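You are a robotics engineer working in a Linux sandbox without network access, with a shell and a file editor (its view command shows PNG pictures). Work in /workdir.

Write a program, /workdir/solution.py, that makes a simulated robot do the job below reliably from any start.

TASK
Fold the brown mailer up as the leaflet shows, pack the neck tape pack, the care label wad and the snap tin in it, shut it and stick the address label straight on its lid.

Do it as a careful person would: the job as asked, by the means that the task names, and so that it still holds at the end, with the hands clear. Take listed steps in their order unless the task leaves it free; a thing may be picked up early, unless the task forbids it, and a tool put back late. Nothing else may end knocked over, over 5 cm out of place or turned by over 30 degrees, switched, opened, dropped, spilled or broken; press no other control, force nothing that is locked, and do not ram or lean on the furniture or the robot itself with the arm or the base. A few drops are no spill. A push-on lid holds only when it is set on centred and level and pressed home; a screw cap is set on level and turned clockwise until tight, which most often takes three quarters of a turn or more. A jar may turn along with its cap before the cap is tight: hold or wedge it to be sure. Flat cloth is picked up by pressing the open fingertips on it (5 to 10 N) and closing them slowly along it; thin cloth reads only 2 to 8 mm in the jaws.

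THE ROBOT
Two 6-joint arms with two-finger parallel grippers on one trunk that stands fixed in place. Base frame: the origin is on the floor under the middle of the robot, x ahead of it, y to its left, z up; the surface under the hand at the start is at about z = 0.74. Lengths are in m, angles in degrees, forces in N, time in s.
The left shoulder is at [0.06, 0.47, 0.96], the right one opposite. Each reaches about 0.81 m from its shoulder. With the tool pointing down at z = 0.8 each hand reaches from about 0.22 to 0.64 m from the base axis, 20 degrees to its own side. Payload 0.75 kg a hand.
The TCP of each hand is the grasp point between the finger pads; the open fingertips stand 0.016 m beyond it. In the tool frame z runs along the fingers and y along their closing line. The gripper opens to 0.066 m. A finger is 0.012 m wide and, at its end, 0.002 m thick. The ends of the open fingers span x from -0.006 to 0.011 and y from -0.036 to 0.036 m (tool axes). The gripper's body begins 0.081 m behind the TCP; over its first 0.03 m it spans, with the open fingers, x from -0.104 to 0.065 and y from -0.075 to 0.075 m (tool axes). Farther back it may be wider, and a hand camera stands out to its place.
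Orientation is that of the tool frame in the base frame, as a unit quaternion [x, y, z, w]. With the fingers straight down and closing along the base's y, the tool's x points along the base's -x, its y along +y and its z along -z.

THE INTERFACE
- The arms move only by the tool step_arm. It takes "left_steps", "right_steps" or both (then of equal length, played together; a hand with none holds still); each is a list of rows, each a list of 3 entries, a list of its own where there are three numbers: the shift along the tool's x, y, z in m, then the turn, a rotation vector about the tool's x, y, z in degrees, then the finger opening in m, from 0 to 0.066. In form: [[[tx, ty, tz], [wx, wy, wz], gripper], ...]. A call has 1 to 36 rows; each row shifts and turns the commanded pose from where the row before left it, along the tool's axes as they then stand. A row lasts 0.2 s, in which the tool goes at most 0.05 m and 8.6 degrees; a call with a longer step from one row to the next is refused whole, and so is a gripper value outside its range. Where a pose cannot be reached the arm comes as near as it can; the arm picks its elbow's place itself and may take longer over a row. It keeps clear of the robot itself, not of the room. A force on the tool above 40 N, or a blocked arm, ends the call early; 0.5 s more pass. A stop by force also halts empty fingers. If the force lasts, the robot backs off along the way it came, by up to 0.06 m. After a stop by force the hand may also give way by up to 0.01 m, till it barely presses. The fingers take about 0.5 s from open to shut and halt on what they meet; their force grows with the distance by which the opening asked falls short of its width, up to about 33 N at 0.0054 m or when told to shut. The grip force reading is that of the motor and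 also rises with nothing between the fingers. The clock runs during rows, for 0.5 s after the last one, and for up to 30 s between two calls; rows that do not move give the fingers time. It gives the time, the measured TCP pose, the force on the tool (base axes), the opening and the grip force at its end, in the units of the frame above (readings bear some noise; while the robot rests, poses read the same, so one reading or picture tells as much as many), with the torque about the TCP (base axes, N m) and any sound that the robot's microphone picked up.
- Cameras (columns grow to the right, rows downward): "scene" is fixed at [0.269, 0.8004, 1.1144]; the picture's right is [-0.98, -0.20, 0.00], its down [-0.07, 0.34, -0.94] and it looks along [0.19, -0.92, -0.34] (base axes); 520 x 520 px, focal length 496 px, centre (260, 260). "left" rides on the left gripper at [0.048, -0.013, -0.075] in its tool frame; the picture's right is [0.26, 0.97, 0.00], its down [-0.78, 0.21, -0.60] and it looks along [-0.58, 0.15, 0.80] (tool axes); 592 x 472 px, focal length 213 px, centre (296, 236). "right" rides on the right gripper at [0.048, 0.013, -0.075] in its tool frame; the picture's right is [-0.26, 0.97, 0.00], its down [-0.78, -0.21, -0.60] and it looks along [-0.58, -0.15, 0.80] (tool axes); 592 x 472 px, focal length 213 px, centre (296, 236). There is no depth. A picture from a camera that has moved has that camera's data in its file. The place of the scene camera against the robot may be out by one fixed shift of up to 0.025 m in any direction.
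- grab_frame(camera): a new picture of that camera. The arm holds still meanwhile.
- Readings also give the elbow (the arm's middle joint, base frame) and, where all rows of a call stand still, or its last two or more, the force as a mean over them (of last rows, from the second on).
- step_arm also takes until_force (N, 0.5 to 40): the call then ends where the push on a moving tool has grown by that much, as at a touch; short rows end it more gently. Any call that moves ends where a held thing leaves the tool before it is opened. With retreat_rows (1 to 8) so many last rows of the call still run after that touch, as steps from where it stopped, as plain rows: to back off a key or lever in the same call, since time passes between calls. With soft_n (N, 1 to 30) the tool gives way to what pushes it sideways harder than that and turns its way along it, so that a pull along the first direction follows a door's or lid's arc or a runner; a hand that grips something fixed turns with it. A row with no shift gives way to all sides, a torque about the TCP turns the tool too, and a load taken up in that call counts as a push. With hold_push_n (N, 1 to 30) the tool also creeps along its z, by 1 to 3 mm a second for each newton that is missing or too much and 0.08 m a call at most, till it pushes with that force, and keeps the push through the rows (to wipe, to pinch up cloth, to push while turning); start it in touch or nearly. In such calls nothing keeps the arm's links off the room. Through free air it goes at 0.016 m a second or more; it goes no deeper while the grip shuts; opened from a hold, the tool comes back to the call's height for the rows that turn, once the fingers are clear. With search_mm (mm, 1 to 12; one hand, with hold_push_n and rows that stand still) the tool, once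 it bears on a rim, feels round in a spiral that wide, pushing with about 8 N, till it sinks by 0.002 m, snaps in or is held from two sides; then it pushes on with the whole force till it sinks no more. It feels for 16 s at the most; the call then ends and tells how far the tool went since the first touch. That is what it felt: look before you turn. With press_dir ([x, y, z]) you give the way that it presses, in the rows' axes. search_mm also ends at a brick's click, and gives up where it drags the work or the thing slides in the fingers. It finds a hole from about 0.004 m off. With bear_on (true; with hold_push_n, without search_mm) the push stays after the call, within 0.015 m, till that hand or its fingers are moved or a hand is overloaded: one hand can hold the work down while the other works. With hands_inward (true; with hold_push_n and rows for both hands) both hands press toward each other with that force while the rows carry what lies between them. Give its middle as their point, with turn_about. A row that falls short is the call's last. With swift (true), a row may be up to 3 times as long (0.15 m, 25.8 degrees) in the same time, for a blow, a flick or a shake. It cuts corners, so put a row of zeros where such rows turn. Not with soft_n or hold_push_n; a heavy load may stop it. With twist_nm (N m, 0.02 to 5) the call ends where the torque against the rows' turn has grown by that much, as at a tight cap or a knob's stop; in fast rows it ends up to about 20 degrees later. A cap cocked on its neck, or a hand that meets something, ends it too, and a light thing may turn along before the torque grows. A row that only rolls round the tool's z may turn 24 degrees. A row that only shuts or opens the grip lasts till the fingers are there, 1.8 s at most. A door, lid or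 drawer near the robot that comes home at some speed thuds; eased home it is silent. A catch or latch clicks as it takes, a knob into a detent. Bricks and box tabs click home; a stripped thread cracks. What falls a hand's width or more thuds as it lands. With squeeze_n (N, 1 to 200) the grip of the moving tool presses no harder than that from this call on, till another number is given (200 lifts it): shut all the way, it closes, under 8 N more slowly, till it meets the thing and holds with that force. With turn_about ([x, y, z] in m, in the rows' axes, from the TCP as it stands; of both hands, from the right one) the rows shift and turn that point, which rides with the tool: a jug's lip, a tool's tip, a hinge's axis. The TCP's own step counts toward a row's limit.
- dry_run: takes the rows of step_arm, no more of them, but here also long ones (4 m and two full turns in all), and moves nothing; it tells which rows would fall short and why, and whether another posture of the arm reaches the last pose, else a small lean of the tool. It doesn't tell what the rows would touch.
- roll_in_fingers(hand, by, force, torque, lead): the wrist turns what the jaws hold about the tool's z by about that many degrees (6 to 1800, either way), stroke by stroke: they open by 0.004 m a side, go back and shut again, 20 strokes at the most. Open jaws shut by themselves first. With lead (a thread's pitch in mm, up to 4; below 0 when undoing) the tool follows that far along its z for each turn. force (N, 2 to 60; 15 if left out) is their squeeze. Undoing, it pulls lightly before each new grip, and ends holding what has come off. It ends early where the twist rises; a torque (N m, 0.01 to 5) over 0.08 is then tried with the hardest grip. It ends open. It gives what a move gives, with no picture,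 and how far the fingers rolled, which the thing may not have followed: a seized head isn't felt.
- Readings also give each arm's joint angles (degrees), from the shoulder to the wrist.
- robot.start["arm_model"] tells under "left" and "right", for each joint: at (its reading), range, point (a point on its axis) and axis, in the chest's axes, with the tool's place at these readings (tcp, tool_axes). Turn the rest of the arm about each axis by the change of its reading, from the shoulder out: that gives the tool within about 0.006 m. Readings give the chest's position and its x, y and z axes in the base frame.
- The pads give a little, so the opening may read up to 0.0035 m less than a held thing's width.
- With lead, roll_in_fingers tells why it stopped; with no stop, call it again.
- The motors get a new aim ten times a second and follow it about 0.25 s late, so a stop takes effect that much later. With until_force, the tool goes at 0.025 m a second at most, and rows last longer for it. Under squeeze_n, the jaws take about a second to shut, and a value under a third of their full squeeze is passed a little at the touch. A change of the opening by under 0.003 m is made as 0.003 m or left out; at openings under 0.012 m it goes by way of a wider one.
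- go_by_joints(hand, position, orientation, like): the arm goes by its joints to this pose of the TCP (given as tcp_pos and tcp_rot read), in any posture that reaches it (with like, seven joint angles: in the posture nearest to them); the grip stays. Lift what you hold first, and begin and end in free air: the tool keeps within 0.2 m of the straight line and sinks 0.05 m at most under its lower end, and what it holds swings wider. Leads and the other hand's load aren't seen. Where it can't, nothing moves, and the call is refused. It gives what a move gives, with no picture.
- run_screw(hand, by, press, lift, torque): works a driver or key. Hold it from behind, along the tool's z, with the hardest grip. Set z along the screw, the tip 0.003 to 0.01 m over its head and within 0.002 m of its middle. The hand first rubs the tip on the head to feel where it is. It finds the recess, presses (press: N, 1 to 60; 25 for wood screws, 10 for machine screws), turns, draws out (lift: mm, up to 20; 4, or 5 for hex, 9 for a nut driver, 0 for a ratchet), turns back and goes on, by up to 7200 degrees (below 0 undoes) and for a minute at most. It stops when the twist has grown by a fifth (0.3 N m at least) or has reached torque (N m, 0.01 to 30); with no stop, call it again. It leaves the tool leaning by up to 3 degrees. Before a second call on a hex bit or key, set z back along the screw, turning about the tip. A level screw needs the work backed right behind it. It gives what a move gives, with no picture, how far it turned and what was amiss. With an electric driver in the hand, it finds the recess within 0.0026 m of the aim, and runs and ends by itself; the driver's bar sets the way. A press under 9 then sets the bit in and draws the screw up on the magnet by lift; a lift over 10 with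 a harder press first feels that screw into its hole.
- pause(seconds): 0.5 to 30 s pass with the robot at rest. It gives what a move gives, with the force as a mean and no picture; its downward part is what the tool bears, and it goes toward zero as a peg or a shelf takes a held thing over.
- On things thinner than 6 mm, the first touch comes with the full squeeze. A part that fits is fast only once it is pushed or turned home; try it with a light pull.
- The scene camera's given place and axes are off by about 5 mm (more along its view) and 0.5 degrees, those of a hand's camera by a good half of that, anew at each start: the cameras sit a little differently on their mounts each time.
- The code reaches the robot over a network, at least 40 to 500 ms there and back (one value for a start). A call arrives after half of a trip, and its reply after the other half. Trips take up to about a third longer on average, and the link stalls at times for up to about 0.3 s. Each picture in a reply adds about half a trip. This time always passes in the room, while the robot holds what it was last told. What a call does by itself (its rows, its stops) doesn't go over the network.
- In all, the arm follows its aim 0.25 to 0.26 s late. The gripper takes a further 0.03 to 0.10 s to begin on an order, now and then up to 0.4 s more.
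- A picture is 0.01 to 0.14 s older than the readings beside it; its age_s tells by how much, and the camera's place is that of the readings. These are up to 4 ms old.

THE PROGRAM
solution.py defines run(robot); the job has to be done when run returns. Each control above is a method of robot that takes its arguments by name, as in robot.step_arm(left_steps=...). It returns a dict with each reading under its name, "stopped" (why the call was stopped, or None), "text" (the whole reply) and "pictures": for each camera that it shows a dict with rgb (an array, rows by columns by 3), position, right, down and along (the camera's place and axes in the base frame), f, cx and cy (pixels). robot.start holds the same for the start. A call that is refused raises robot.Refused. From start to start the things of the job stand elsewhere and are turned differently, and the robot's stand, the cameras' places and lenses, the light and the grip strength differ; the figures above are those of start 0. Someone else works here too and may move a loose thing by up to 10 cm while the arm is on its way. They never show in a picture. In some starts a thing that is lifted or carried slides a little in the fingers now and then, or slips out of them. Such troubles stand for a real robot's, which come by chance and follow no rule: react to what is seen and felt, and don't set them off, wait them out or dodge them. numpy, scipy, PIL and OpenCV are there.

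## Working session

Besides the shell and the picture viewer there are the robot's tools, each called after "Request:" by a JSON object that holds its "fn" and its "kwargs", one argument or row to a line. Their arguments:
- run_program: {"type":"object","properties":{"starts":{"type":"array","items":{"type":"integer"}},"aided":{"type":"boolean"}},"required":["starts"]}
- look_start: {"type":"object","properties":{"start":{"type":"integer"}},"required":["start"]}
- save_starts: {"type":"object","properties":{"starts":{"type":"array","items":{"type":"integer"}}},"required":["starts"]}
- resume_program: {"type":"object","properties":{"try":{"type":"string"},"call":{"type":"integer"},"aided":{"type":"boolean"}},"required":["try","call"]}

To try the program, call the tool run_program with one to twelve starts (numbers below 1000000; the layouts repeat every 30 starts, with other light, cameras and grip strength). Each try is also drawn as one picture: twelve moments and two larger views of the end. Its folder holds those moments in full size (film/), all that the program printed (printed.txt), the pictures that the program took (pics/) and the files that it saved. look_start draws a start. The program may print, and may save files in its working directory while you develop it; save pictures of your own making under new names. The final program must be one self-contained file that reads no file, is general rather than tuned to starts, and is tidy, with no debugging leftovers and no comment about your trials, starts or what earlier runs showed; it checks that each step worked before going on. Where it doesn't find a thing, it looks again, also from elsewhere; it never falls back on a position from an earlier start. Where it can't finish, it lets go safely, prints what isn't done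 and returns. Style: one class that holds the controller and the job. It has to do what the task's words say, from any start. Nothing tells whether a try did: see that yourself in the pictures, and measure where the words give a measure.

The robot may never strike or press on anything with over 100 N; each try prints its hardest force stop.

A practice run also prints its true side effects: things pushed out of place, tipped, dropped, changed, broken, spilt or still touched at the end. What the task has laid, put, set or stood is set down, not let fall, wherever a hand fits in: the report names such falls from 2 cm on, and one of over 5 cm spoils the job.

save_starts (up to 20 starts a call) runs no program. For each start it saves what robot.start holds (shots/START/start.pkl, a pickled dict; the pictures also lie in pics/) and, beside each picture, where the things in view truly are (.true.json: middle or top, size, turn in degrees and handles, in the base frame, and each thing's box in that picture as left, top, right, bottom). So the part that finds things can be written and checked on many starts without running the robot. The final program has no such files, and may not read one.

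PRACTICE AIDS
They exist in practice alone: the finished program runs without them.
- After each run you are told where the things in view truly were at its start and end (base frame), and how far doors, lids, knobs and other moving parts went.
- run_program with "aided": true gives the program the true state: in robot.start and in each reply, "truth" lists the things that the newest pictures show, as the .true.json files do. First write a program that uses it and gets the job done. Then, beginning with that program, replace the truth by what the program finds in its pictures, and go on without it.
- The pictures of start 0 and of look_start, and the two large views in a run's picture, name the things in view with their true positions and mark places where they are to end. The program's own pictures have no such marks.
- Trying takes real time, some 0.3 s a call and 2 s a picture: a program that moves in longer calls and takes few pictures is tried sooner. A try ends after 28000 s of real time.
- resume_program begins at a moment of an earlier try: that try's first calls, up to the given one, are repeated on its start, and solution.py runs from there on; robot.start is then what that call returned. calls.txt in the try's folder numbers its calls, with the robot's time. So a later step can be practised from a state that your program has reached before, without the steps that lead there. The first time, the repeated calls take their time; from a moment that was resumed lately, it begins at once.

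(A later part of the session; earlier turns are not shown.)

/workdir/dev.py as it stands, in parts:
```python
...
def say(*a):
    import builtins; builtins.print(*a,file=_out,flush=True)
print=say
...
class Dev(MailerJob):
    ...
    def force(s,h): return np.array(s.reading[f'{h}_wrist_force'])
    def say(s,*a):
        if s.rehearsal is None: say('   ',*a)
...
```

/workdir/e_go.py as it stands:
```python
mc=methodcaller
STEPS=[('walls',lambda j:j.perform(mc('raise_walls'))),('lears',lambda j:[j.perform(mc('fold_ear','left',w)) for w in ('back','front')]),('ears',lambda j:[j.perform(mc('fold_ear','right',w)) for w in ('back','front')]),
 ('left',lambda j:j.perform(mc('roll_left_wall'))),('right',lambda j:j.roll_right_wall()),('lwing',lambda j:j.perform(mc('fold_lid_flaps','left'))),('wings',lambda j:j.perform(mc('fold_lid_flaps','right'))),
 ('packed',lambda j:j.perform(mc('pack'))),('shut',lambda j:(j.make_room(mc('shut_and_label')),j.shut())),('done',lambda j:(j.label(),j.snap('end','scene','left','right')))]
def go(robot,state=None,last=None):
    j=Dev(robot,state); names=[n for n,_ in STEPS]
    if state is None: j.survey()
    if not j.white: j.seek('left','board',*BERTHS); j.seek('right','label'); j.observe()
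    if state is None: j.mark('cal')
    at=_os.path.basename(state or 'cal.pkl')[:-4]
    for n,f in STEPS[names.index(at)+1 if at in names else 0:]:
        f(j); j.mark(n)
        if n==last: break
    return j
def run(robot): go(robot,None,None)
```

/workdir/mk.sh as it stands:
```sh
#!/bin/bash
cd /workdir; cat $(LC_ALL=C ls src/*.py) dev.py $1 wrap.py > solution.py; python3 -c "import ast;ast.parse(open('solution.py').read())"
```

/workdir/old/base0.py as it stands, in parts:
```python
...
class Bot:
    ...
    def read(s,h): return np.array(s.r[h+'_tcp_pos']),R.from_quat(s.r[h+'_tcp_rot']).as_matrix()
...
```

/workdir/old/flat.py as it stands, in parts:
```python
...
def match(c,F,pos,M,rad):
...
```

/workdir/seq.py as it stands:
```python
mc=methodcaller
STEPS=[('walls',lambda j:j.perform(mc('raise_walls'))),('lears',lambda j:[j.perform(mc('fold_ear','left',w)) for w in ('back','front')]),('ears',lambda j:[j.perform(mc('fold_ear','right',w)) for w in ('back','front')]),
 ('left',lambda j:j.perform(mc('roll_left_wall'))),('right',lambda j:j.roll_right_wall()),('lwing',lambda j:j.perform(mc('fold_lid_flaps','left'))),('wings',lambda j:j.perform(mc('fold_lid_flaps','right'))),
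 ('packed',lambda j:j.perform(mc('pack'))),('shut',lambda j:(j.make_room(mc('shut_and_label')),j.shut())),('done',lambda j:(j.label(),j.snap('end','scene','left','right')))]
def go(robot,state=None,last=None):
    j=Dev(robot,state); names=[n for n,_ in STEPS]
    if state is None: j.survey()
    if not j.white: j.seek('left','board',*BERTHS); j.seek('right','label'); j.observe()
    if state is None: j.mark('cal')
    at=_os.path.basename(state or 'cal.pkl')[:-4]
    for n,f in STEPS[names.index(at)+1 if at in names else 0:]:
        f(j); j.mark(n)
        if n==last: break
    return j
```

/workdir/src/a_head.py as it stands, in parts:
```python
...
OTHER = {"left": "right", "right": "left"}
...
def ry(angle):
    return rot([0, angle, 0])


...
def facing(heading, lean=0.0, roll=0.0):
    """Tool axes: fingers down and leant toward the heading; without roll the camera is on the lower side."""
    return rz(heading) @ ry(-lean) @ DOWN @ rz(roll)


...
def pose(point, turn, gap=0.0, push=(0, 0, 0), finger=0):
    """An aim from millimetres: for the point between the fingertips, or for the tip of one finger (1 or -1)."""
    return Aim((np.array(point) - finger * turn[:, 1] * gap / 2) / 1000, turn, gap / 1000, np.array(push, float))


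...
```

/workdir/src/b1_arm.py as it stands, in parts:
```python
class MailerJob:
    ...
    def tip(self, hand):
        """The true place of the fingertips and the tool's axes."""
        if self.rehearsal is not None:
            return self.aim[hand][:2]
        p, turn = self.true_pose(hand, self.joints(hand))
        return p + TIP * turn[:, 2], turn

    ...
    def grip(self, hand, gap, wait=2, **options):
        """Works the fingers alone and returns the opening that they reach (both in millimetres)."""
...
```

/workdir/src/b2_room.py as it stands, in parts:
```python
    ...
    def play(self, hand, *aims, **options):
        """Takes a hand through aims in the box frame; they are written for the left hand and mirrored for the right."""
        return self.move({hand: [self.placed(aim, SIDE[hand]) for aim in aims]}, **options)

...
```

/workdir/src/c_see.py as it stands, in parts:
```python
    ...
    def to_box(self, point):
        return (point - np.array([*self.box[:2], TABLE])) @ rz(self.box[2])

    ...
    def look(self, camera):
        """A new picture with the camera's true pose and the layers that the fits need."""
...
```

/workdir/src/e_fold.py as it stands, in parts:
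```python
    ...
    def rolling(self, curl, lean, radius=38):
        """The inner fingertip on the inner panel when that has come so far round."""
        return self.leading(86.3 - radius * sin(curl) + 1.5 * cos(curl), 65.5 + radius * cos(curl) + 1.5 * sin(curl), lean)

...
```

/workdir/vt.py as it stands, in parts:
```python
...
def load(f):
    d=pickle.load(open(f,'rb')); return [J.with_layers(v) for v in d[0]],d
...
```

```bash
cd /workdir && for s in 1 2; do echo "=== $s"; tail -32 runs/099_start$s/trace.txt | cut -c1-230; done
```

```text
=== 1
417 t950 begin_right_wall>raise_side rx17 [ -1.5 -96.8 113.1] F[ -3 -10   0] g1.9 
419 t953 begin_right_wall>raise_side rx4 [  -1.7 -132.4  104.5] F[ 3  7 -2] g1.8 
420 t954 raise_side>grip rx2 [  -1.4 -133.8  103.9] F[ 5  8 -2] g49.9 
421 t956 begin_right_wall>raise_side rx3 [  -7.4 -141.   163. ] F[ 0  0 -4] g49.8 
422 t958 begin_right_wall>start_roll rx5 [  -2.3 -224.5  132.8] F[ 6  5 -3] g23.8 
424 t961 begin_right_wall>start_roll rx7 [  -5.1 -171.3   42.9] F[-4 -3  4] g23.8 
425 t963 begin_right_wall>start_roll rx7 [  -5.9 -101.4   73.9] F[-5 -6  2] g23.8 
426 t972 begin_right_wall>start_roll rx36 [ -7.3 -88.8  50.9] F[-1  6  8] g25.3 
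427 t973 begin_right_wall>start_roll rx3 [ -7.3 -88.9  50.8] F[0 8 6] g25.3 
429 t976 begin_right_wall>start_roll rx4 [ -6.2 -72.6  36.7] F[-3 -7  3] g44.2 
432 t980 roll_right_wall>slide lx3 [-23.3  93.1  41.1] F[ 0  0 11] g8.5 rx3 [ -6.2 -72.2  36. ] F[-4 -6  4] g44.3 
433 t981 finish_right_wall>leave_wall lx1 [-22.7  93.6  41.8] F[-2  3 -6] g8.5 
434 t983 leave_wall>grip lx2 [-20.7  91.8  43.9] F[ 2 -3 -4] g33.4 
435 t984 finish_right_wall>leave_wall lx4 [-36.1  93.  116.5] F[ 0  0 -4] g33.4 
436 t990 stand_by>travel lx23 [-20.8 186.2 172.7] F[ 5 -3 -2] g65.9 
437 t992 finish_roll>lock_side rx4 [ -8.4 -74.1  20.2] F[-2 -6  2] g37.6 
438 t997 finish_roll>lock_side rx20 [ -8.4 -92.   19.7] F[2 5 2] g9.4 stopped in row 16 (right hand): the held thing left the tool; the commanded pose is now the measured one
439 t998 finish_roll>lock_side rx4 [ -3.1 -85.1  32. ] F[ 3  9 -4] g10.9 
440 t1001 lock_side>grip rx8 [ -2.1 -85.8  32.1] F[ 2  5 -5] g9.9 
442 t1004 lock_side>grip rx4 [ -2.7 -85.8  32.4] F[ 2  4 -5] g14.9 
443 t1006 lock_side>grip rx8 [ -3.1 -85.4  33. ] F[2 4 0] g9.6 
445 t1009 lock_side>grip rx4 [ -2.  -85.7  33.9] F[ 3  6 -3] g14.6 
447 t1013 finish_roll>lock_side rx10 [  1.4 -74.9 107.1] F[ 4  7 -3] g56.6 
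448 t1014 stand_by>travel lx2 [-21.  188.6 171.3] F[-2  0 -1] g65.9 
449 t1018 stand_by>travel rx15 [ -18.3 -189.   183.7] F[ 5  5 -1] g65.6 
452 t1023 press_on>travel rx12 [-11.6 -81.3 124.1] F[-3 -8 -1] g43.5 
453 t1024 press_home>press_on rx3 [ -6.9 -85.   83.4] F[0 2 3] g43.5 
454 t1026 press_home>press_on rx4 [ -8.7 -88.7  70.5] F[ 1  1 24] g43.4 
455 t1027 press_on>relax rx1 [ -8.9 -88.7  70.5] F[ 0 -1 12] g43.4 
456 t1030 press_home>wait lx0 [-28.  185.3 171.2] F[0 1 1] g65.9 rx0 [ -8.8 -88.9  70.6] F[ 0 -2 10] g43.4 
458 t1032 press_home>let_up rx3 [ -4.3 -83.4  86.9] F[-1 -1 -5] g43.5 
459 t1034 press_home>let_up rx3 [-12.4 -83.7 146.1] F[-1  0 -4] g43.5 
=== 2
273 t557 roll_left_wall>raise_side lx7 [  0.9 228.6  18.4] F[-4  3  5] g40.1 
274 t560 roll_left_wall>raise_side lx10 [ -1.5 189.   38.2] F[ 3 -2  2] g40.1 
275 t561 pinch>grip lx2 [ -2.7 188.6  38.3] F[ 0 -4  1] g2.3 
276 t565 roll_left_wall>raise_side lx17 [ -1.1 100.2 111.6] F[-6 11 -4] g1.7 
278 t566 roll_left_wall>raise_side lx4 [ -0.7 133.9 101.8] F[  5 -11  -6] g1.7 
279 t568 raise_side>grip lx2 [  1.3 134.9 104.5] F[ 4 -8 -3] g49.8 
280 t569 roll_left_wall>raise_side lx3 [ -7.1 144.2 160.9] F[ 1  1 -6] g49.8 
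281 t570 roll_left_wall>start_roll lx5 [ -6.6 222.7 131.7] F[ 2 -4  1] g23.8 
283 t573 roll_left_wall>start_roll lx7 [ -1.6 170.2  39.8] F[-4  4  4] g23.8 
284 t575 roll_left_wall>start_roll lx8 [ -4.1 101.7  76.1] F[-5  7  2] g23.8 
285 t583 roll_left_wall>start_roll lx36 [-3.8 87.8 52.5] F[-2 -3  9] g24.9 
286 t584 roll_left_wall>start_roll lx3 [-3.8 87.8 52.4] F[-1 -2  8] g24.9 
288 t586 roll_left_wall>start_roll lx4 [-2.8 74.1 40.2] F[-5  8  5] g44.5 
291 t587 roll_left_wall>let_up rx3 [  1.7 -30.8  11.3] F[-1 -1 -6] g0.0 
292 t588 roll_left_wall>let_up rx4 [-20.7 -42.6  95.2] F[ 5  7 -2] g0.0 
293 t596 stand_by>travel rx33 [ -20.1 -189.7  168.8] F[2 0 4] g65.7 
294 t598 finish_roll>lock_side lx4 [-2.2 75.  24.2] F[-4  7  4] g36.5 
295 t602 finish_roll>lock_side lx20 [ 0.5 88.2 24.3] F[ 3 -8  1] g11.0 
296 t604 lock_side>grip lx8 [ 0.6 88.4 24.2] F[ 3 -7 -2] g8.7 
298 t606 lock_side>grip lx4 [ 0.6 88.5 24.3] F[ 2 -5 -2] g14.8 
299 t609 lock_side>grip lx8 [ 0.4 88.4 24.1] F[ 3 -4  0] g8.4 
301 t610 lock_side>grip lx4 [ 0.8 88.7 24.5] F[ 0 -2 -2] g15.4 
303 t613 finish_roll>lock_side lx10 [-1.3 79.5 90.4] F[ 4 -7 -4] g56.8 
304 t617 stand_by>travel lx14 [-15.1 191.5 171.2] F[ 5 -6 -3] g65.9 
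305 t618 stand_by>travel rx2 [ -21.8 -190.5  165.5] F[-2 -2  0] g65.7 
308 t621 press_on>travel lx11 [ -8.6  87.9 111.4] F[-4 11  0] g43.9 
309 t622 press_home>press_on lx3 [-1.7 87.4 76.8] F[ 0 -4  4] g43.9 
310 t624 press_home>press_on lx4 [-3.2 88.8 71.5] F[ 5 -6 30] g43.1 
311 t624 press_on>relax lx1 [-3.5 89.7 71.4] F[ 4 -1 14] g42.9 
312 t627 press_home>wait lx0 [-3.8 90.  71.2] F[ 5 -3 15] g43.1 rx0 [ -25.6 -189.8  165.8] F[-2  0  0] g65.7 
314 t628 press_home>let_up lx3 [-3.3 88.4 76. ] F[ 0  2 -5] g43.9 
315 t630 press_home>let_up lx3 [-13.8  87.6 135.8] F[ 0  2 -5] g43.9 
```

```bash
cd /workdir && for s in 12 17; do echo "=== $s"; sed -n '/MARK ears/,$p' runs/099_start$s/out.txt | sed 's/ rfe=[0-9?-]* rbe=[0-9?-]*//; s/ lw=[0-9?-]*//; s/  */ /g' | cut -c1-200; done
```

```text
=== 12
MARK ears call 298 t 622.4
 shift [332.9 120.6 0.6] [370. 40. -30.]
 pinch front wall 2.3
[310] see box [0.369, 0.034, 0.741] -30 t0 F=91? B=82? L=-33? lfe=86 lbe=86 rw=1 | l[-18.2 193.4 172.9] F[ 6 -2 -3] r[ -22.1 -186. 170.7] F[1 0 4]
 fit 0.76 [368.9 37.5 -29.5] {}
 STAGE 'roll_left_wall') [368.9 37.5 -29.5] ('left ease', 11)
 pinch back ear 1.9
[319] seated box [0.371, 0.03, 0.741] -31 t0 F=91 B=88 L=-32 lfe=86 lbe=87 rw=1 | l[ -9. 93.5 106.2] F[ 6 -7 -3] r[ -20. -190.8 169.7] F[ 2 3 -1]
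[326] see box [0.371, 0.03, 0.741] -31 t0 F=91 B=88 L=-32? lfe=86 lbe=86? rw=1? | l[ -4.4 211.4 50.6] F[-8 4 2] r[ 2. -35.4 4.1] F[-1 -3 13]
 fit 0.86 [371.2 35.5 -30.4] {}
[332] see box [0.369, 0.027, 0.741] -31 t0 F=91 B=88 L=-32? lfe=86 lbe=86 li=21 rw=1? | l[ 0.1 188.6 76.3] F[ 2 -1 -5] r[ 0.4 -34.3 4.2] F[-3 -3 17]
 fit 0.9 [370.3 32.7 -30.1] {'left inner': 21.5}
 pinch side flap 1.9
[337] raised box [0.368, 0.029, 0.741] -30 t0 F=90 B=88 L=-32? lfe=89 lbe=89 lo=82 lt=-1 li=13 rw=1? | l[ -1.4 99.2 111.7] F[-4 8 -3] r[ -0.8 -33.8 3.7] F[-1 -2 16]
[342] see box [0.368, 0.029, 0.741] -30 t0 F=90 B=88 L=-32 lfe=86 lbe=86 lo=48? lt=1 li=22 rw=1 | l[ 0.9 221.2 133. ] F[-9 3 1] r[ 2.4 -36.3 3.7] F[ 0 -2 15]
 fit 1.01 [368.5 36.9 -29.6] {'left outer': 41.3, 'left inner': 14.8}
[347] creased box [0.368, 0.029, 0.741] -30 t0 F=90 B=88 L=-32? lfe=89 lbe=89 lo=87 lt=84 li=45 rw=1? | l[-4.7 89.2 52.8] F[-3 -1 12] r[ 2.9 -35.9 3.9] F[-1 -1 16]
[350] started box [0.368, 0.029, 0.741] -30 t0 F=90 B=88 L=-32? lfe=89 lbe=89 lo=84 lt=76 li=48 rw=1? | l[-0.2 75. 42. ] F[ 8 -6 0] r[ 2.9 -36. 4. ] F[-1 0 17]
 STOP 355 step_arm stopped in row 16 (left hand): the held thing left the tool; the commanded pose is now the measured one
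 closed 10 8.7
[358] closed box [0.369, 0.031, 0.742] -31 t0 F=90 B=87 L=-32 lfe=90 lbe=90 lo=90 lt=71 li=109 rw=1 | l[-0.3 89. 23.8] F[ 4 -5 0] r[ -19.1 -190.3 171.1] F[0 1 0]
 closed 3 8.7
[361] closed box [0.369, 0.03, 0.742] -31 t0 F=90 B=87 L=-32 lfe=90 lbe=90 lo=90 lt=70 li=110 rw=1 | l[ 0.2 88.9 25.2] F[ 3 -4 0] r[ -19.2 -190.3 171. ] F[0 0 0]
[363] loose box [0.37, 0.033, 0.742] -31 t0 F=90 B=87 L=-32 lfe=90 lbe=89 lo=89 lt=72 li=101 rw=1 | l[ 0.2 89. 24.8] F[ 5 -8 -3] r[ -19.3 -190.4 171. ] F[0 0 0]
[368] see box [0.354, 0.007, 0.741] -29 t0 F=90? B=87? L=-31 lfe=86 lbe=86? lo=51 lt=53 li=63 rw=1 | l[-15. 205.3 176.7] F[ 4 -2 -3] r[ -26.3 -171.3 170.9] F[ 1 -2 -1]
 fit 1.27 [360. 20.7 -27.7] {'lid': -32.1, 'left outer': 75.3}
 closed 10 2.3
[374] closed box [0.33, -0.045, 0.742] -29 t0 F=90 B=88? L=-31? lfe=86 lbe=81 lo=12 lt=36 li=43 rw=1 | l[-0.5 91.2 22.6] F[ 6 -8 0] r[ -26.8 -170.9 171.4] F[ 0 -1 0]
 closed 3 2.7
[377] closed box [0.33, -0.044, 0.742] -29 t0 F=90 B=88? L=-31? lfe=86 lbe=81 lo=14 lt=37 li=42 rw=1 | l[-0.7 91.2 23.6] F[ 3 -4 0] r[ -26.7 -171. 171.4] F[ 1 0 -1]
[379] loose box [0.33, -0.044, 0.741] -29 t0 F=90 B=88? L=-31? lfe=86 lbe=81 lo=15 lt=40 li=47 rw=1 | l[-0.7 90.5 24.2] F[ 2 -1 -4] r[ -26.7 -171. 171.4] F[ 0 0 -1]
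[384] see box [0.33, -0.044, 0.741] -29 t0 F=90 B=88? L=-32 lfe=86? lbe=81? lo=15? lt=42 li=50 rw=1 | l[-27.8 205.2 173.2] F[ 9 -4 -2] r[ -19.7 -172.7 165.3] F[ 3 7 -2]
 fit 0.52 [354.4 4. -28.7] {'lid': -32.6, 'left outer': 80.2}
 closed 10 2.3
[390] closed box [0.321, -0.059, 0.742] -30 t0 F=90 B=87? L=-32? lfe=86 lbe=81 lo=11 lt=36 li=43 rw=1 | l[-1. 93. 21.6] F[ 2 -2 -1] r[ -19.3 -174.1 165.5] F[ 1 3 -2]
 closed 3 2.3
[393] closed box [0.32, -0.058, 0.742] -30 t0 F=90 B=87? L=-32? lfe=86 lbe=81 lo=13 lt=37 li=42 rw=1 | l[-0.4 91.7 23.6] F[ 3 -4 -1] r[ -19.1 -174. 165.7] F[ 1 3 -2]
[395] loose box [0.32, -0.058, 0.741] -30 t0 F=90 B=87? L=-32? lfe=86 lbe=81 lo=14 lt=40 li=48 rw=1 | l[-0.3 92. 23.7] F[ 1 -3 -3] r[ -19.1 -174.1 166. ] F[ 1 2 -2]
[400] see box [0.32, -0.058, 0.741] -30 t0 F=90 B=87? L=-32 lfe=86? lbe=81? lo=15? lt=42 li=50 rw=1 | l[-21.4 204.1 171. ] F[ 8 -4 -4] r[ -14.3 -175.9 168.1] F[ 4 6 -2]
 fit 0.54 [346.4 -7.1 -29.7] {'lid': -32.2, 'left outer': 96.2}
[406] home box [0.33, -0.022, 0.741] -29 t0 F=90 B=87 L=-32 lfe=86 lbe=81 lo=11 lt=60 li=84 rw=1 | l[-17.1 92.6 46.7] F[ 2 -2 0] r[ -14.1 -177.4 167.8] F[ 3 3 -2]
ERROR Setback('the tabs of the left wall did not click home') run:1942 > go:1939 > <lambda>:1930 > perform:1809 > roll_left_wall:1510 > finish_roll:1534 > check:1147
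=== 17
MARK ears call 296 t 670.6
 shift [323.2 102.7 16. ] [370. 80. -30.]
 pinch front wall 2.2
[308] see box [0.374, 0.085, 0.741] -28 t0 F=90? B=89? L=-32? lfe=86 lbe=87 | l[-11.9 193.6 170.4] F[-7 1 0] r[ -25.9 -187.5 170. ] F[ 2 9 -2]
 fit 0.74 [368.5 78.6 -28. ] {}
 STAGE 'roll_left_wall') [368.5 78.6 -28. ] ('left ease', 7)
 pinch back ear 1.9
[317] seated box [0.373, 0.083, 0.741] -29 t0 F=90 B=91 L=-32 lfe=86 lbe=88 | l[-10.5 92.4 106.5] F[ 7 -6 -3] r[ -19.6 -190.5 172.3] F[ 1 4 -2]
[324] see box [0.373, 0.083, 0.741] -29 t0 F=90 B=91 L=-32 lfe=86? lbe=88? | l[ -3.2 211.9 50.1] F[-9 3 3] r[ 7.3 -34.9 3.6] F[ 2 0 14]
 fit 1.03 [367.1 79.7 -29.4] {}
[332] see box [0.371, 0.078, 0.741] -29 t0 F=90 B=90 L=-32? lfe=86 lbe=87? lo=4 lt=1 li=1 | l[ -2.1 192.7 76.4] F[ 0 0 -5] r[ 6.1 -32.5 3.5] F[ 0 -1 15]
 fit 0.88 [365. 75.8 -29.6] {'left inner': 13.3}
 pinch side flap 1.9
[337] raised box [0.371, 0.08, 0.742] -29 t0 F=89 B=90 L=-32? lfe=89 lbe=87? lo=83 lt=3 li=7 | l[ -2.3 100.5 107.1] F[-4 6 -4] r[ 5.7 -31.7 3.6] F[ 1 0 16]
[342] see box [0.371, 0.08, 0.741] -29 t0 F=89 B=90 L=-32 lfe=86 lbe=88 lo=51? lt=5? li=10 | l[ -7.1 224.4 133.9] F[-10 2 0] r[ 6.8 -33.6 3.5] F[ 0 0 15]
 fit 1.0 [365.3 77.8 -30. ] {'left outer': 42.8, 'left inner': 5.4}
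[347] creased box [0.371, 0.08, 0.741] -29 t0 F=89 B=90 L=-32? lfe=90 lbe=90 lo=90 lt=99 li=24 | l[-5. 89.3 52.8] F[-5 0 12] r[ 6.8 -33.4 3.5] F[ 1 0 14]
[350] started box [0.371, 0.08, 0.741] -29 t0 F=89 B=90 L=-32? lfe=89 lbe=89 lo=88 lt=98 li=24 | l[-1. 75.4 39.9] F[ 8 -5 -1] r[ 6.8 -33.6 3.5] F[ 1 0 16]
 STOP 355 step_arm stopped in row 16 (left hand): the held thing left the tool; the commanded pose is now the measured one
 closed 10 8.4
[358] closed box [0.371, 0.081, 0.742] -30 t0 F=89 B=90 L=-32 lfe=90 lbe=90 lo=90 lt=71 li=109 | l[-0.9 89.9 22.8] F[ 5 -6 0] r[ -20.9 -189.4 170.7] F[1 1 0]
 closed 3 9.0
[361] closed box [0.372, 0.081, 0.742] -30 t0 F=89 B=90 L=-32 lfe=90 lbe=90 lo=90 lt=71 li=109 | l[-0.6 90.1 23.6] F[ 6 -5 0] r[ -21.2 -189.7 170.3] F[0 0 1]
[363] loose box [0.372, 0.081, 0.741] -30 t0 F=89 B=90 L=-32 lfe=90 lbe=90 lo=90 lt=70 li=109 | l[-1.5 90.5 24. ] F[ 2 -2 -3] r[ -21.4 -189.7 170.3] F[1 0 0]
[368] see box [0.371, 0.08, 0.741] -30 t0 F=89? B=90? L=-32? lfe=90 lbe=90? lo=90 lt=70 li=109 | l[-19.6 189. 175.2] F[ 8 -3 -2] r[ -25.8 -187.7 170. ] F[-1 -2 1]
 fit 1.09 [365.9 75.7 -29.1] {'lid': -32.0, 'left outer': 83.2}
 STOP 372 step_arm stopped in row 16 (left hand): the held thing left the tool; the commanded pose is now the measured one
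 closed 10 8.7
[375] closed box [0.373, 0.079, 0.742] -28 t0 F=89 B=90 L=-32 lfe=90 lbe=90? lo=90 lt=69 li=111 | l[ 1.3 91. 24.5] F[ 6 -7 -1] r[ -26.1 -186.9 170.8] F[ 0 0 -1]
 closed 3 8.4
[378] closed box [0.373, 0.081, 0.742] -29 t0 F=89 B=90 L=-32 lfe=90 lbe=90? lo=90 lt=70 li=110 | l[ 0.4 92.7 24.6] F[ 4 -4 -1] r[ -26.1 -186.9 170.8] F[ 0 0 -1]
[380] loose box [0.373, 0.083, 0.742] -29 t0 F=89 B=90 L=-32 lfe=90 lbe=90? lo=90 lt=72 li=102 | l[-0.5 92. 24.8] F[ 0 0 -3] r[ -25.9 -186.9 170.8] F[0 0 0]
[385] see box [0.36, 0.055, 0.741] -27 t0 F=89? B=90? L=-31? lfe=86? lbe=90? lo=52 lt=55 li=62 | l[-20.6 201.1 172.9] F[ 9 -2 -2] r[ -29.3 -175.3 170.3] F[ 1 5 -1]
 fit 1.22 [365.4 63.9 -27.7] {'lid': -31.5, 'left outer': 79.9}
 closed 10 0.0
[391] closed box [0.349, 0.022, 0.742] -27 t0 F=89 B=89 L=-31? lfe=86 lbe=88 lo=1 lt=70 li=80 | l[-1.2 92.6 22.2] F[ 7 -6 -3] r[ -29. -176.4 169.7] F[0 2 0]
 closed 3 0.0
[394] closed box [0.346, 0.013, 0.742] -26 t0 F=89 B=89 L=-31? lfe=86 lbe=87 lo=3 lt=63 li=72 | l[-1.1 92.7 22.7] F[ 4 -4 -3] r[ -28.9 -176.8 169.5] F[ 1 1 -1]
[396] loose box [0.344, 0.004, 0.742] -25 t0 F=89 B=89? L=-31? lfe=86 lbe=87 lo=4 lt=62 li=70 | l[-0.7 93.3 23.4] F[ 4 -3 -4] r[ -28.9 -176.8 169.4] F[0 1 0]
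[401] see box [0.334, -0.028, 0.742] -22 t0 F=89 B=89 L=-31 lfe=85? lbe=87? lo=14? lt=58? li=66 | l[-21.7 191.9 171.3] F[ 9 -2 -3] r[ -21.7 -188.3 162. ] F[ 2 7 -3]
 fit 0.22 [367. 63.1 -27.6] {'lid': -34.3, 'left outer': 90.0}
[401] see box [0.334, -0.028, 0.742] -22 t0 F=89 B=89 L=-31 lfe=85? lbe=87? lo=14? lt=58? li=66 | l[-11.5 294.7 171.3] F[ 9 -2 -3] r[-40.8 -84.4 162. ] F[ 2 7 -3]
 fit 0.85 [331.3 -32.3 -23.1] {'lid': -32.6, 'left outer': 64.7}
[409] home box [0.336, -0.027, 0.742] -25 t0 F=91 B=89 L=-31 lfe=83 lbe=87 lo=11 lt=58 li=66 | l[-5.8 93.2 62.6] F[ 3 -2 9] r[-40.7 -85.5 163.9] F[ 1 4 -2]
ERROR Setback('the tabs of the left wall did not click home') run:1942 > go:1939 > <lambda>:1930 > perform:1809 > roll_left_wall:1510 > finish_roll:1534 > check:1147
```

```bash
cd /workdir && grep -h STOP runs/099_*/out.txt | cut -c1-120 | sed 's/STOP [0-9]*//; s/row [0-9]*/row/' | sort | uniq -c; grep -h "stopped" runs/099_*/trace.txt | awk '{print $3}' | sort | uniq -c
```

```text
      9    step_arm stopped in row (left hand): the force on the tool passed its limit at 40 N (the readings are from 
      3    step_arm stopped in row (left hand): the force on the tool passed its limit at 40 N (the readings are from a
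      7    step_arm stopped in row (left hand): the held thing left the tool; the commanded pose is now the measured 
      4    step_arm stopped in row (right hand): the held thing left the tool; the commanded pose is now the measured
      9 crease_back>crease
     11 finish_roll>lock_side
      3 shift>drag_blank
```

```bash
cd /workdir && python3 - <<'P'
import re,glob
for d in sorted(glob.glob('runs/09[3-9]*/')):
    out=[]
    for l in open(d+'out.txt'):
        m=re.match(r'\[(\d+)\] (started|closed|loose|home) ',l)
        if m:
            A=dict(re.findall(r' (\w+)=(-?\d+\??)',l))
            hand='r' if 'ro' in A else 'l'
            pos=re.search(hand+r'\[([^\]]*)\]',l.split('|')[1])
            out.append(f"{m[2][:4]}:{hand} {A.get(hand+'o')}/{A.get(hand+'t')}/{A.get(hand+'i')}"+(f" F{A.get('F')} B{A.get('B')} w{pos[1].split()[2]}" if m[2]=='closed' else ''))
        elif 'click' in l and 'text' in l: out.append('CLICK')
        elif 'STOP' in l and 'held' in l: out.append('stop')
    print(d,' | '.join(out).replace('| star','\n     star'))
P
```

```text
runs/093_start9/ star:l None/16/107 | stop | stop
runs/094_start9/ star:l 90/91/24 | stop | stop | CLICK
runs/095_start9/ star:l 88/91/35 | stop | clos:l 90/70/110 F89 B89 w22.8 | loos:l 89/72/100 | stop | clos:l 90/75/105 F88 B89 w27.1 | loos:l 90/76/103 | stop | clos:l 90/77/103 F88 B89 w26.8 | loos:l 90/77/102 | CLICK | home:l 90/91/90 
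     star:r 81/None/13 | stop | stop | clos:r 90/-5/-4 F89 B89 w48.7 | loos:r 80/None/6 | clos:r 90/2/8 F89 B89 w45.5 | loos:r 83/2/8 | stop | clos:r 86/-3/4 F89 B89 w47.8 | loos:r 80/3/10 | stop | home:r 42/2/10
runs/096_start9/ star:r 88/2?/36 | stop | clos:r 90/2?/110 F89 B89 w29.9 | loos:r 89/2?/99 | stop | stop | clos:r 90/79/101 F89 B89 w27.8 | loos:r 90/79/100 | CLICK | home:r 90/91/90
runs/097_start8/ 
runs/098_start8/ 
runs/099_start1/ star:l 86/87/37 | stop | CLICK | clos:l 90/81/99 F89 B90 w29.4 | clos:l 90/82/99 F89 B90 w30.6 | loos:l 90/82/98 | home:l 90/91/88 
     star:r 88/91/35 | stop | clos:r 90/69/109 F90 B90 w32.1 | clos:r 90/69/110 F90 B90 w33. | loos:r 90/69/110 | home:r 90/70/109
runs/099_start11/ star:l 90/80/44 | stop | clos:l 90/79/101 F90 B90 w23.3 | clos:l 90/80/100 F90 B90 w24.1 | loos:l 90/80/99 | CLICK | home:l 90/91/88 
     star:r 90/99/25 | stop | CLICK | clos:r 90/81/99 F90 B90 w22. | clos:r 90/82/98 F90 B90 w22.9 | loos:r 90/82/97 | home:r 90/91/88
runs/099_start12/ star:l 84/76/48 | stop | clos:l 90/71/109 F90 B87 w23.8 | clos:l 90/70/110 F90 B87 w25.2 | loos:l 89/72/101 | clos:l 12/36/43 F90 B88? w22.6 | clos:l 14/37/42 F90 B88? w23.6 | loos:l 15/40/47 | clos:l 11/36/43 F90 B87? w21.6 | clos:l 13/37/42 F90 B87? w23.6 | loos:l 14/40/48 | home:l 11/60/84
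runs/099_start17/ star:l 88/98/24 | stop | clos:l 90/71/109 F89 B90 w22.8 | clos:l 90/71/109 F89 B90 w23.6 | loos:l 90/70/109 | stop | clos:l 90/69/111 F89 B90 w24.5 | clos:l 90/70/110 F89 B90 w24.6 | loos:l 90/72/102 | clos:l 1/70/80 F89 B89 w22.2 | clos:l 3/63/72 F89 B89 w22.7 | loos:l 4/62/70 | home:l 11/58/66
runs/099_start2/ star:l 89/98/22 | clos:l 90/70?/110 F90 B90 w24.2 | clos:l 90/70?/110 F90 B90 w24.1 | loos:l 90/70?/108 | home:l 90/70/108
runs/099_start3/ star:l 90/None/35 | stop | CLICK | clos:l 90/None/100 F91 B89 w26.3 | clos:l 90/None/99 F91 B89 w26.7 | loos:l 90/None/98 | home:l 90/89/90 
     star:r 90/96/28 | stop | CLICK | clos:r 90/82/99 F90 B89 w25.2 | clos:r 90/82/98 F90 B89 w26.1 | loos:r 90/82/97 | home:r 90/91/88
runs/099_start4/ star:l 90/99/26 | stop | CLICK | clos:l 90/80/100 F91 B88 w18.5 | clos:l 90/81/99 F91 B88 w18.8 | loos:l 90/81/98 | home:l 90/91/89 
     star:r 90/89/32 | stop | CLICK | clos:r 90/81/99 F90 B89 w20.6 | clos:r 90/82/98 F90 B89 w20.6 | loos:r 90/82/97 | home:r 90/91/88
```

```bash
cd /workdir && cat wrap.py && cat >> seq.py <<'P'
def which(robot):
    import glob
    t=robot.start['time_s']
    if t==0: return None
    for f in sorted(glob.glob('/workdir/runs/*/out.txt'))[::-1]:
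        for m in re.finditer(r'MARK (\w+) call \d+ t ([\d.]+)',open(f).read()):
            if abs(float(m[2])-t)<0.06:
                p=_os.path.dirname(f)+f'/{m[1]}.pkl'
                if np.allclose(_pk.load(open(p,'rb'))['d']['reading']['left_tcp_pos'],robot.start['left_tcp_pos'],atol=0.002): return p
    raise RuntimeError('no mark')
def nextstep(robot,n=1):
    p=which(robot); names=['cal']+[n for n,_ in STEPS]
    return go(robot,p,names[min(len(names)-1,names.index(_os.path.basename(p)[:-4])+n)])
P
cat > e60.py <<'P'
def exact(s,hand,tag):
    s.look('scene'); s.look(OTHER[hand]); T=s.spy.truth
    say('   ',tag,[(round(T[f'{hand} {k}']['now'],1),s.spy.n-T[f'{hand} {k}']['n']) for k in('outer wall','wall top','inner wall')],'tip',1000*s.to_box(s.tip(hand)[0]),'F',s.force(hand),'gap',1000*s.reading[f'{hand}_finger_gap'],T['brown mailer']['centre'],T['brown mailer']['tilt'])
def lock_side(self, hand):
    self.play(hand, self.rolling(135, 15, 48), self.rolling(150, 4, 52), speed=0.04, free=False)
    lean=-10
    self.play(hand, self.rolling(158, lean + 3, 52), self.rolling(170, lean, 49), self.rolling(180, lean, 47),
                      self.rolling(180, 0, 48), speed=0.01, spin=10, free=False, wait=2)
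    exact(self,hand,'closed')
    self.grip(hand, 0, wait=8, squeeze_n=10); exact(self,hand,'sq10')
    at=lambda w,f=0,lean=0: pose((-4,90,w),ry(-12)@facing(-90,lean,-90),0,(0,0,-f))
    for w,f in((17,2),(14,4),(11,6),(8,6)):
        self.play(hand,at(w,f),speed=0.01,free=False,wait=2); exact(self,hand,f'down {w}')
    self.grip(hand, 0, wait=8, squeeze_n=30); exact(self,hand,'sq30')
    for lean in (5,10):
        self.play(hand,at(8,6,lean),speed=0.01,spin=10,free=False,wait=2); exact(self,hand,f'lean {lean}')
    raise SystemExit
Dev.lock_side=lock_side
def run(robot): nextstep(robot)
P
cat seq.py e60.py > e_go.py && ./mk.sh e_go.py
```

```text
_run=run
def run(robot):
    import traceback
    try: _run(robot)
    except SystemExit: say('EXIT')
    except Exception as e: say('ERROR',repr(e)[:200],' > '.join(f'{f.name}:{f.lineno}' for f in traceback.extract_tb(e.__traceback__)[1:]))
```

Request:
{"fn": "resume_program", "kwargs": {
  "try": "099_start2",
  "call": 248,
  "aided": true
}}

```text
start 2: the program ran to its end; ended at 503 s after 0 calls; force stops 2, the hardest at 40 N; side effects: none; picture: runs/100_start2/film.png
truly, at the start (base frame, m): brown mailer middle [0.309, 0.042, 0.741], turned -105.0 degrees; neck tape pack middle [0.44, 0.336, 0.756], turned 31.0 degrees; brown mailer inside top [0.313, 0.041, 0.743], turned -105.0 degrees; care label wad middle [0.516, 0.221, 0.757], turned 38.0 degrees; snap tin middle [0.482, 0.279, 0.757], turned 34.0 degrees; address label middle [0.348, -0.357, 0.816], turned -80.0 degrees; brown mailer right back ear middle [0.363, -0.091, 0.741], turned to 0.0 degrees (shut 90.0, open 0.0); brown mailer right outer wall middle [0.277, -0.079, 0.741], turned to -0.0 degrees (shut 90.0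, open 0.0); brown mailer right wall top middle [0.268, -0.112, 0.741], turned to 0.0 degrees (shut 90.0, open 0.0); brown mailer back wall middle [0.394, 0.02, 0.741], turned to -0.0 degrees (shut 90.0, open 0.0); brown mailer right lid wing middle [0.451, -0.104, 0.741], turned to 0.0 degrees (shut 90.0, open 0.0); brown mailer right inner wall middle [0.259, -0.145, 0.741], turned to 0.0 degrees (shut 90.0, open 0.0); brown mailer lid middle [0.478, -0.002, 0.741], turned to -0.0 degrees (shut 90.0, open 0.0); brown mailer right front ear middle [0.196, -0.047, 0.741], turned to -0.0 degrees (shut 90.0, open 0.0); brown mailer front wall middle [0.224, 0.065, 0.741], turned to 0.0 degrees (shut 90.0, open 0.0); trim board middle [0.477, 0.279, 0.744], turned 34.0 degrees
truly, at the end (base frame, m): brown mailer middle [0.317, -0.01, 0.742], turned -88.0 degrees; neck tape pack middle [0.44, 0.336, 0.756], turned 31.0 degrees; brown mailer inside top [0.321, -0.01, 0.743], turned -88.0 degrees; care label wad middle [0.516, 0.221, 0.757], turned 38.0 degrees; snap tin middle [0.482, 0.279, 0.757], turned 34.0 degrees; address label middle [0.348, -0.357, 0.816], turned -80.0 degrees; brown mailer right lid wing middle [0.407, -0.113, 0.851], turned to 1.3 degrees (shut 90.0, open 0.0); brown mailer left lid wing middle [0.397, 0.097, 0.854], turned to 13.2 degrees (shut 90.0, open 0.0); brown mailer right inner wall middle [0.322, -0.204, 0.742], turned to -0.1 degrees (shut 90.0, open 0.0); brown mailer left inner wall middle [0.311, 0.184, 0.742], turned to 0.1 degrees (shut 90.0, open 0.0); brown mailer right wall top middle [0.321, -0.17, 0.742], turned to 0.1 degrees (shut 90.0, open 0.0); brown mailer right front ear middle [0.289, -0.102, 0.771], turned to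 86.0 degrees (shut 90.0, open 0.0); brown mailer left wall top middle [0.312, 0.15, 0.742], turned to -0.1 degrees (shut 90.0, open 0.0); brown mailer left front ear middle [0.284, 0.081, 0.771], turned to 86.2 degrees (shut 90.0, open 0.0); brown mailer right back ear middle [0.351, -0.1, 0.772], turned to 86.6 degrees (shut 90.0, open 0.0); brown mailer right outer wall middle [0.32, -0.135, 0.742], turned to 0.2 degrees (shut 90.0, open 0.0)
truly, parts that move: brown mailer right back ear turns from 90 (shut) to 0 (open) degrees: 0 at the start, -45.2 to 145.7 on the way, 86.6 at the end; brown mailer right outer wall turns from 90 (shut) to 0 (open) degrees: -0 at the start, -1.1 to 1.1 on the way, 0.2 at the end; brown mailer right wall top turns from 90 (shut) to 0 (open) degrees: 0 at the start, 0 to 1.1 on the way, 0.1 at the end; brown mailer back wall turns from 90 (shut) to 0 (open) degrees: -0 at the start, -0 to 163.4 on the way, 89.1 at the end; brown mailer right lid wing turns from 90 (shut) to 0 (open) degrees: 0 at the start, 0 to 1.3 on the way, 1.3 at the end; brown mailer right inner wall turns from 90 (shut) to 0 (open) degrees: 0 at the start, -0.4 to 0 on the way, -0.1 at the end; brown mailer lid turns from 90 (shut) to 0 (open) degrees: -0 at the start, -58.4 to 9.9 on the way, -32.1 at the end; brown mailer right front ear turns from 90 (shut) to 0 (open) degrees: -0 at the start, -62.4 to 144.5 on the way, 86 at the end
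```

```bash
cd /workdir && cat runs/100_start2/out.txt; cat runs/100_start2/printed.txt | head; head -c 600 runs/099_start2/calls.txt; sed -n 245,252p runs/099_start2/calls.txt | cut -c1-200
```

```text
ERROR RuntimeError('no mark') run:1973 > nextstep:1953 > which:1951
1 1.7 s go_by_joints
2 2.9 s go_by_joints
3 4.1 s step_arm
4 4.2 s grab_frame
5 4.3 s grab_frame
6 6.2 s step_arm
7 8.8 s step_arm
8 8.9 s grab_frame
9 10.7 s step_arm
10 10.8 s grab_frame
11 13.3 s step_arm
12 13.4 s grab_frame
13 15.6 s step_arm
14 15.7 s grab_frame
15 18.4 s step_arm
16 18.5 s grab_frame
17 22.8 s step_arm
18 22.8 s grab_frame
19 26.7 s step_arm
20 26.8 s grab_frame
21 27.9 s step_arm
22 31.7 s step_arm
23 34.5 s step_arm
24 34.5 s grab_frame
25 36.2 s step_arm
26 36.3 s grab_frame
27 38.8 s step_arm
28 38.9 s grab_frame
29 41.1 s step_arm
30 41.2 s grab_frame
31 43.9 s ste245 498.2 s step_arm
246 503.1 s step_arm
247 503.1 s grab_frame
248 503.3 s grab_frame
249 506.0 s step_arm
250 512.1 s step_arm
251 513.7 s step_arm
252 514.9 s step_arm
```

```bash
cd /workdir && sed -i 's/abs(float(m\[2\])-t)<0.06/-0.1<t-float(m[2])<3/' seq.py && cat seq.py e60.py > e_go.py && ./mk.sh e_go.py
```

```text
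(no output)
```

Request:
{"fn": "resume_program", "kwargs": {
  "try": "099_start2",
  "call": 248,
  "aided": true
}}

```text
start 2: the program ran to its end; ended at 506 s after 18 calls; force stops 0; side effects: none; picture: runs/101_start2/film.png
truly, at the start (base frame, m): brown mailer middle [0.309, 0.042, 0.741], turned -105.0 degrees; neck tape pack middle [0.44, 0.336, 0.756], turned 31.0 degrees; brown mailer inside top [0.313, 0.041, 0.743], turned -105.0 degrees; care label wad middle [0.516, 0.221, 0.757], turned 38.0 degrees; snap tin middle [0.482, 0.279, 0.757], turned 34.0 degrees; address label middle [0.348, -0.357, 0.816], turned -80.0 degrees; brown mailer right back ear middle [0.363, -0.091, 0.741], turned to 0.0 degrees (shut 90.0, open 0.0); brown mailer right outer wall middle [0.277, -0.079, 0.741], turned to -0.0 degrees (shut 90.0, open 0.0); brown mailer right wall top middle [0.268, -0.112, 0.741], turned to 0.0 degrees (shut 90.0, open 0.0); brown mailer back wall middle [0.394, 0.02, 0.741], turned to -0.0 degrees (shut 90.0, open 0.0); brown mailer right lid wing middle [0.451, -0.104, 0.741], turned to 0.0 degrees (shut 90.0, open 0.0); brown mailer right inner wall middle [0.259, -0.145, 0.741], turned to 0.0 degrees (shut 90.0, open 0.0); brown mailer lid middle [0.478, -0.002, 0.741], turned to -0.0 degrees (shut 90.0, open 0.0); brown mailer right front ear middle [0.196, -0.047, 0.741], turned to -0.0 degrees (shut 90.0, open 0.0); brown mailer front wall middle [0.224, 0.065, 0.741], turned to 0.0 degrees (shut 90.0, open 0.0); trim board middle [0.477, 0.279, 0.744], turned 34.0 degrees
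truly, at the end (base frame, m): brown mailer middle [0.317, -0.01, 0.742], turned -88.0 degrees; neck tape pack middle [0.44, 0.336, 0.756], turned 31.0 degrees; brown mailer inside top [0.321, -0.01, 0.743], turned -88.0 degrees; care label wad middle [0.516, 0.221, 0.757], turned 38.0 degrees; address label middle [0.348, -0.357, 0.816], turned -80.0 degrees; brown mailer right lid wing middle [0.407, -0.113, 0.851], turned to 1.3 degrees (shut 90.0, open 0.0); brown mailer left lid wing middle [0.397, 0.097, 0.854], turned to 13.2 degrees (shut 90.0, open 0.0); brown mailer right inner wall middle [0.322, -0.204, 0.742], turned to -0.1 degrees (shut 90.0, open 0.0); brown mailer left inner wall middle [0.311, 0.184, 0.742], turned to 0.1 degrees (shut 90.0, open 0.0); brown mailer right wall top middle [0.321, -0.17, 0.742], turned to 0.1 degrees (shut 90.0, open 0.0); brown mailer right front ear middle [0.289, -0.102, 0.771], turned to 86.0 degrees (shut 90.0, open 0.0); brown mailer left wall top middle [0.312, 0.15, 0.742], turned to -0.1 degrees (shut 90.0, open 0.0); brown mailer left front ear middle [0.284, 0.081, 0.771], turned to 86.2 degrees (shut 90.0, open 0.0); brown mailer right back ear middle [0.351, -0.1, 0.772], turned to 86.6 degrees (shut 90.0, open 0.0); brown mailer right outer wall middle [0.32, -0.135, 0.742], turned to 0.2 degrees (shut 90.0, open 0.0); brown mailer left back ear middle [0.346, 0.082, 0.772], turned to 87.0 degrees (shut 90.0, open 0.0)
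truly, parts that move: brown mailer right back ear turns from 90 (shut) to 0 (open) degrees: 0 at the start, 0 to 86.6 on the way, 86.6 at the end; brown mailer right outer wall turns from 90 (shut) to 0 (open) degrees: -0 at the start, -0 to 0.2 on the way, 0.2 at the end; brown mailer right wall top turns from 90 (shut) to 0 (open) degrees: 0 at the start, 0 to 0.1 on the way, 0.1 at the end; brown mailer back wall turns from 90 (shut) to 0 (open) degrees: -0 at the start, -0 to -0 on the way, -0 at the end; brown mailer right lid wing turns from 90 (shut) to 0 (open) degrees: 0 at the start, 0 to 1.3 on the way, 1.3 at the end; brown mailer right inner wall turns from 90 (shut) to 0 (open) degrees: 0 at the start, -0.1 to 0 on the way, -0.1 at the end; brown mailer lid turns from 90 (shut) to 0 (open) degrees: -0 at the start, -0 to -0 on the way, -0 at the end; brown mailer right front ear turns from 90 (shut) to 0 (open) degrees: -0 at the start, -0 to 86 on the way, 86 at the end
```

```bash
cd /workdir && tail -14 $(ls -d runs/* | tail -1)/out.txt | cut -c1-220
```

```text
    closed [(0.0, 6), (-0.1, 0), (0.1, 0)] tip [-4.  90.2 17.5] F [ 3.3 -4.4 -2.1] gap 65.69999999999999 [0.317, -0.01, 0.742] 0
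    sq10 [(0.0, 8), (-0.1, 0), (0.1, 0)] tip [-4.  90.2 17.5] F [ 3.3 -4.4 -2.1] gap 65.69999999999999 [0.317, -0.01, 0.742] 0
    down 17 [(0.0, 10), (-0.1, 0), (0.1, 0)] tip [-4. 90. 17.] F [ 3.3 -4.4 -2.1] gap 65.69999999999999 [0.317, -0.01, 0.742] 0
    down 14 [(0.0, 12), (-0.1, 0), (0.1, 0)] tip [-4. 90. 14.] F [ 3.3 -4.4 -2.1] gap 65.69999999999999 [0.317, -0.01, 0.742] 0
    down 11 [(0.0, 14), (-0.1, 0), (0.1, 0)] tip [-4. 90. 11.] F [ 3.3 -4.4 -2.1] gap 65.69999999999999 [0.317, -0.01, 0.742] 0
    down 8 [(0.0, 16), (-0.1, 0), (0.1, 0)] tip [-4. 90.  8.] F [ 3.3 -4.4 -2.1] gap 65.69999999999999 [0.317, -0.01, 0.742] 0
    sq30 [(0.0, 18), (-0.1, 0), (0.1, 0)] tip [-4. 90.  8.] F [ 3.3 -4.4 -2.1] gap 65.69999999999999 [0.317, -0.01, 0.742] 0
    lean 5 [(0.0, 20), (-0.1, 0), (0.1, 0)] tip [-4. 90.  8.] F [ 3.3 -4.4 -2.1] gap 65.69999999999999 [0.317, -0.01, 0.742] 0
    lean 10 [(0.0, 22), (-0.1, 0), (0.1, 0)] tip [-4. 90.  8.] F [ 3.3 -4.4 -2.1] gap 65.69999999999999 [0.317, -0.01, 0.742] 0
EXIT
```

```bash
cd /workdir && python3 - <<'P'
s=open('e60.py').read()
s=s.replace("def lock_side(self, hand):\n","def lock_side(self, hand):\n    if self.rehearsal is not None: return MailerJob.lock_side(self,hand)\n")
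open('e60.py','w').write(s)
P
cat seq.py e60.py > e_go.py && ./mk.sh e_go.py
```

```text
(no output)
```

Request:
{"fn": "resume_program", "kwargs": {
  "try": "099_start2",
  "call": 248,
  "aided": true
}}

```text
start 2: the program ran to its end; ended at 620 s after 75 calls; force stops 0; side effects: tp box left side is still touched; tp box left inner is still touched; picture: runs/102_start2/film.png
truly, at the start (base frame, m): brown mailer middle [0.309, 0.042, 0.741], turned -105.0 degrees; neck tape pack middle [0.44, 0.336, 0.756], turned 31.0 degrees; brown mailer inside top [0.313, 0.041, 0.743], turned -105.0 degrees; care label wad middle [0.516, 0.221, 0.757], turned 38.0 degrees; snap tin middle [0.482, 0.279, 0.757], turned 34.0 degrees; address label middle [0.348, -0.357, 0.816], turned -80.0 degrees; brown mailer right back ear middle [0.363, -0.091, 0.741], turned to 0.0 degrees (shut 90.0, open 0.0); brown mailer right outer wall middle [0.277, -0.079, 0.741], turned to -0.0 degrees (shut 90.0, open 0.0); brown mailer right wall top middle [0.268, -0.112, 0.741], turned to 0.0 degrees (shut 90.0, open 0.0); brown mailer back wall middle [0.394, 0.02, 0.741], turned to -0.0 degrees (shut 90.0, open 0.0); brown mailer right lid wing middle [0.451, -0.104, 0.741], turned to 0.0 degrees (shut 90.0, open 0.0); brown mailer right inner wall middle [0.259, -0.145, 0.741], turned to 0.0 degrees (shut 90.0, open 0.0); brown mailer lid middle [0.478, -0.002, 0.741], turned to -0.0 degrees (shut 90.0, open 0.0); brown mailer right front ear middle [0.196, -0.047, 0.741], turned to -0.0 degrees (shut 90.0, open 0.0); brown mailer front wall middle [0.224, 0.065, 0.741], turned to 0.0 degrees (shut 90.0, open 0.0); trim board middle [0.477, 0.279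, 0.744], turned 34.0 degrees
truly, at the end (base frame, m): brown mailer middle [0.318, -0.012, 0.757], turned -90.0 degrees; neck tape pack middle [0.44, 0.336, 0.756], turned 31.0 degrees; brown mailer inside top [0.322, -0.012, 0.758], turned -90.0 degrees; care label wad middle [0.516, 0.221, 0.757], turned 38.0 degrees; address label middle [0.348, -0.357, 0.816], turned -80.0 degrees; brown mailer left outer wall middle [0.318, 0.086, 0.773], turned to 89.7 degrees (shut 90.0, open 0.0); brown mailer left inner wall middle [0.318, 0.079, 0.775], turned to 98.6 degrees (shut 90.0, open 0.0); brown mailer left front ear middle [0.286, 0.082, 0.772], turned to 89.5 degrees (shut 90.0, open 0.0); brown mailer left back ear middle [0.349, 0.082, 0.772], turned to 89.5 degrees (shut 90.0, open 0.0); brown mailer front wall middle [0.261, -0.007, 0.788], turned to 90.0 degrees (shut 90.0, open 0.0); brown mailer back wall middle [0.375, -0.006, 0.788], turned to 89.3 degrees (shut 90.0, open 0.0); brown mailer left lid wing middle [0.399, 0.11, 0.851], turned to 13.3 degrees (shut 90.0, open 0.0); brown mailer right inner wall middle [0.318, -0.203, 0.789], turned to -0.1 degrees (shut 90.0, open 0.0); brown mailer right wall top middle [0.318, -0.169, 0.783], turned to 0.1 degrees (shut 90.0, open 0.0); brown mailer lid middle [0.404, 0.006, 0.865], turned to -30.7 degrees (shut 90.0, open 0.0); brown mailer right lid wing middle [0.403, -0.097, 0.883], turned to 1.2 degrees (shut 90.0, open 0.0)
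truly, parts that move: brown mailer right back ear turns from 90 (shut) to 0 (open) degrees: 0 at the start, 0 to 86.6 on the way, 86.5 at the end; brown mailer right outer wall turns from 90 (shut) to 0 (open) degrees: -0 at the start, -0 to 0.2 on the way, 0.1 at the end; brown mailer right wall top turns from 90 (shut) to 0 (open) degrees: 0 at the start, 0 to 0.1 on the way, 0.1 at the end; brown mailer back wall turns from 90 (shut) to 0 (open) degrees: -0 at the start, -0 to 90.7 on the way, 89.3 at the end; brown mailer right lid wing turns from 90 (shut) to 0 (open) degrees: 0 at the start, 0 to 1.3 on the way, 1.2 at the end; brown mailer right inner wall turns from 90 (shut) to 0 (open) degrees: 0 at the start, -0.1 to 0 on the way, -0.1 at the end; brown mailer lid turns from 90 (shut) to 0 (open) degrees: -0 at the start, -32.1 to -0 on the way, -30.7 at the end; brown mailer right front ear turns from 90 (shut) to 0 (open) degrees: -0 at the start, -0 to 86 on the way, 85.5 at the end
```

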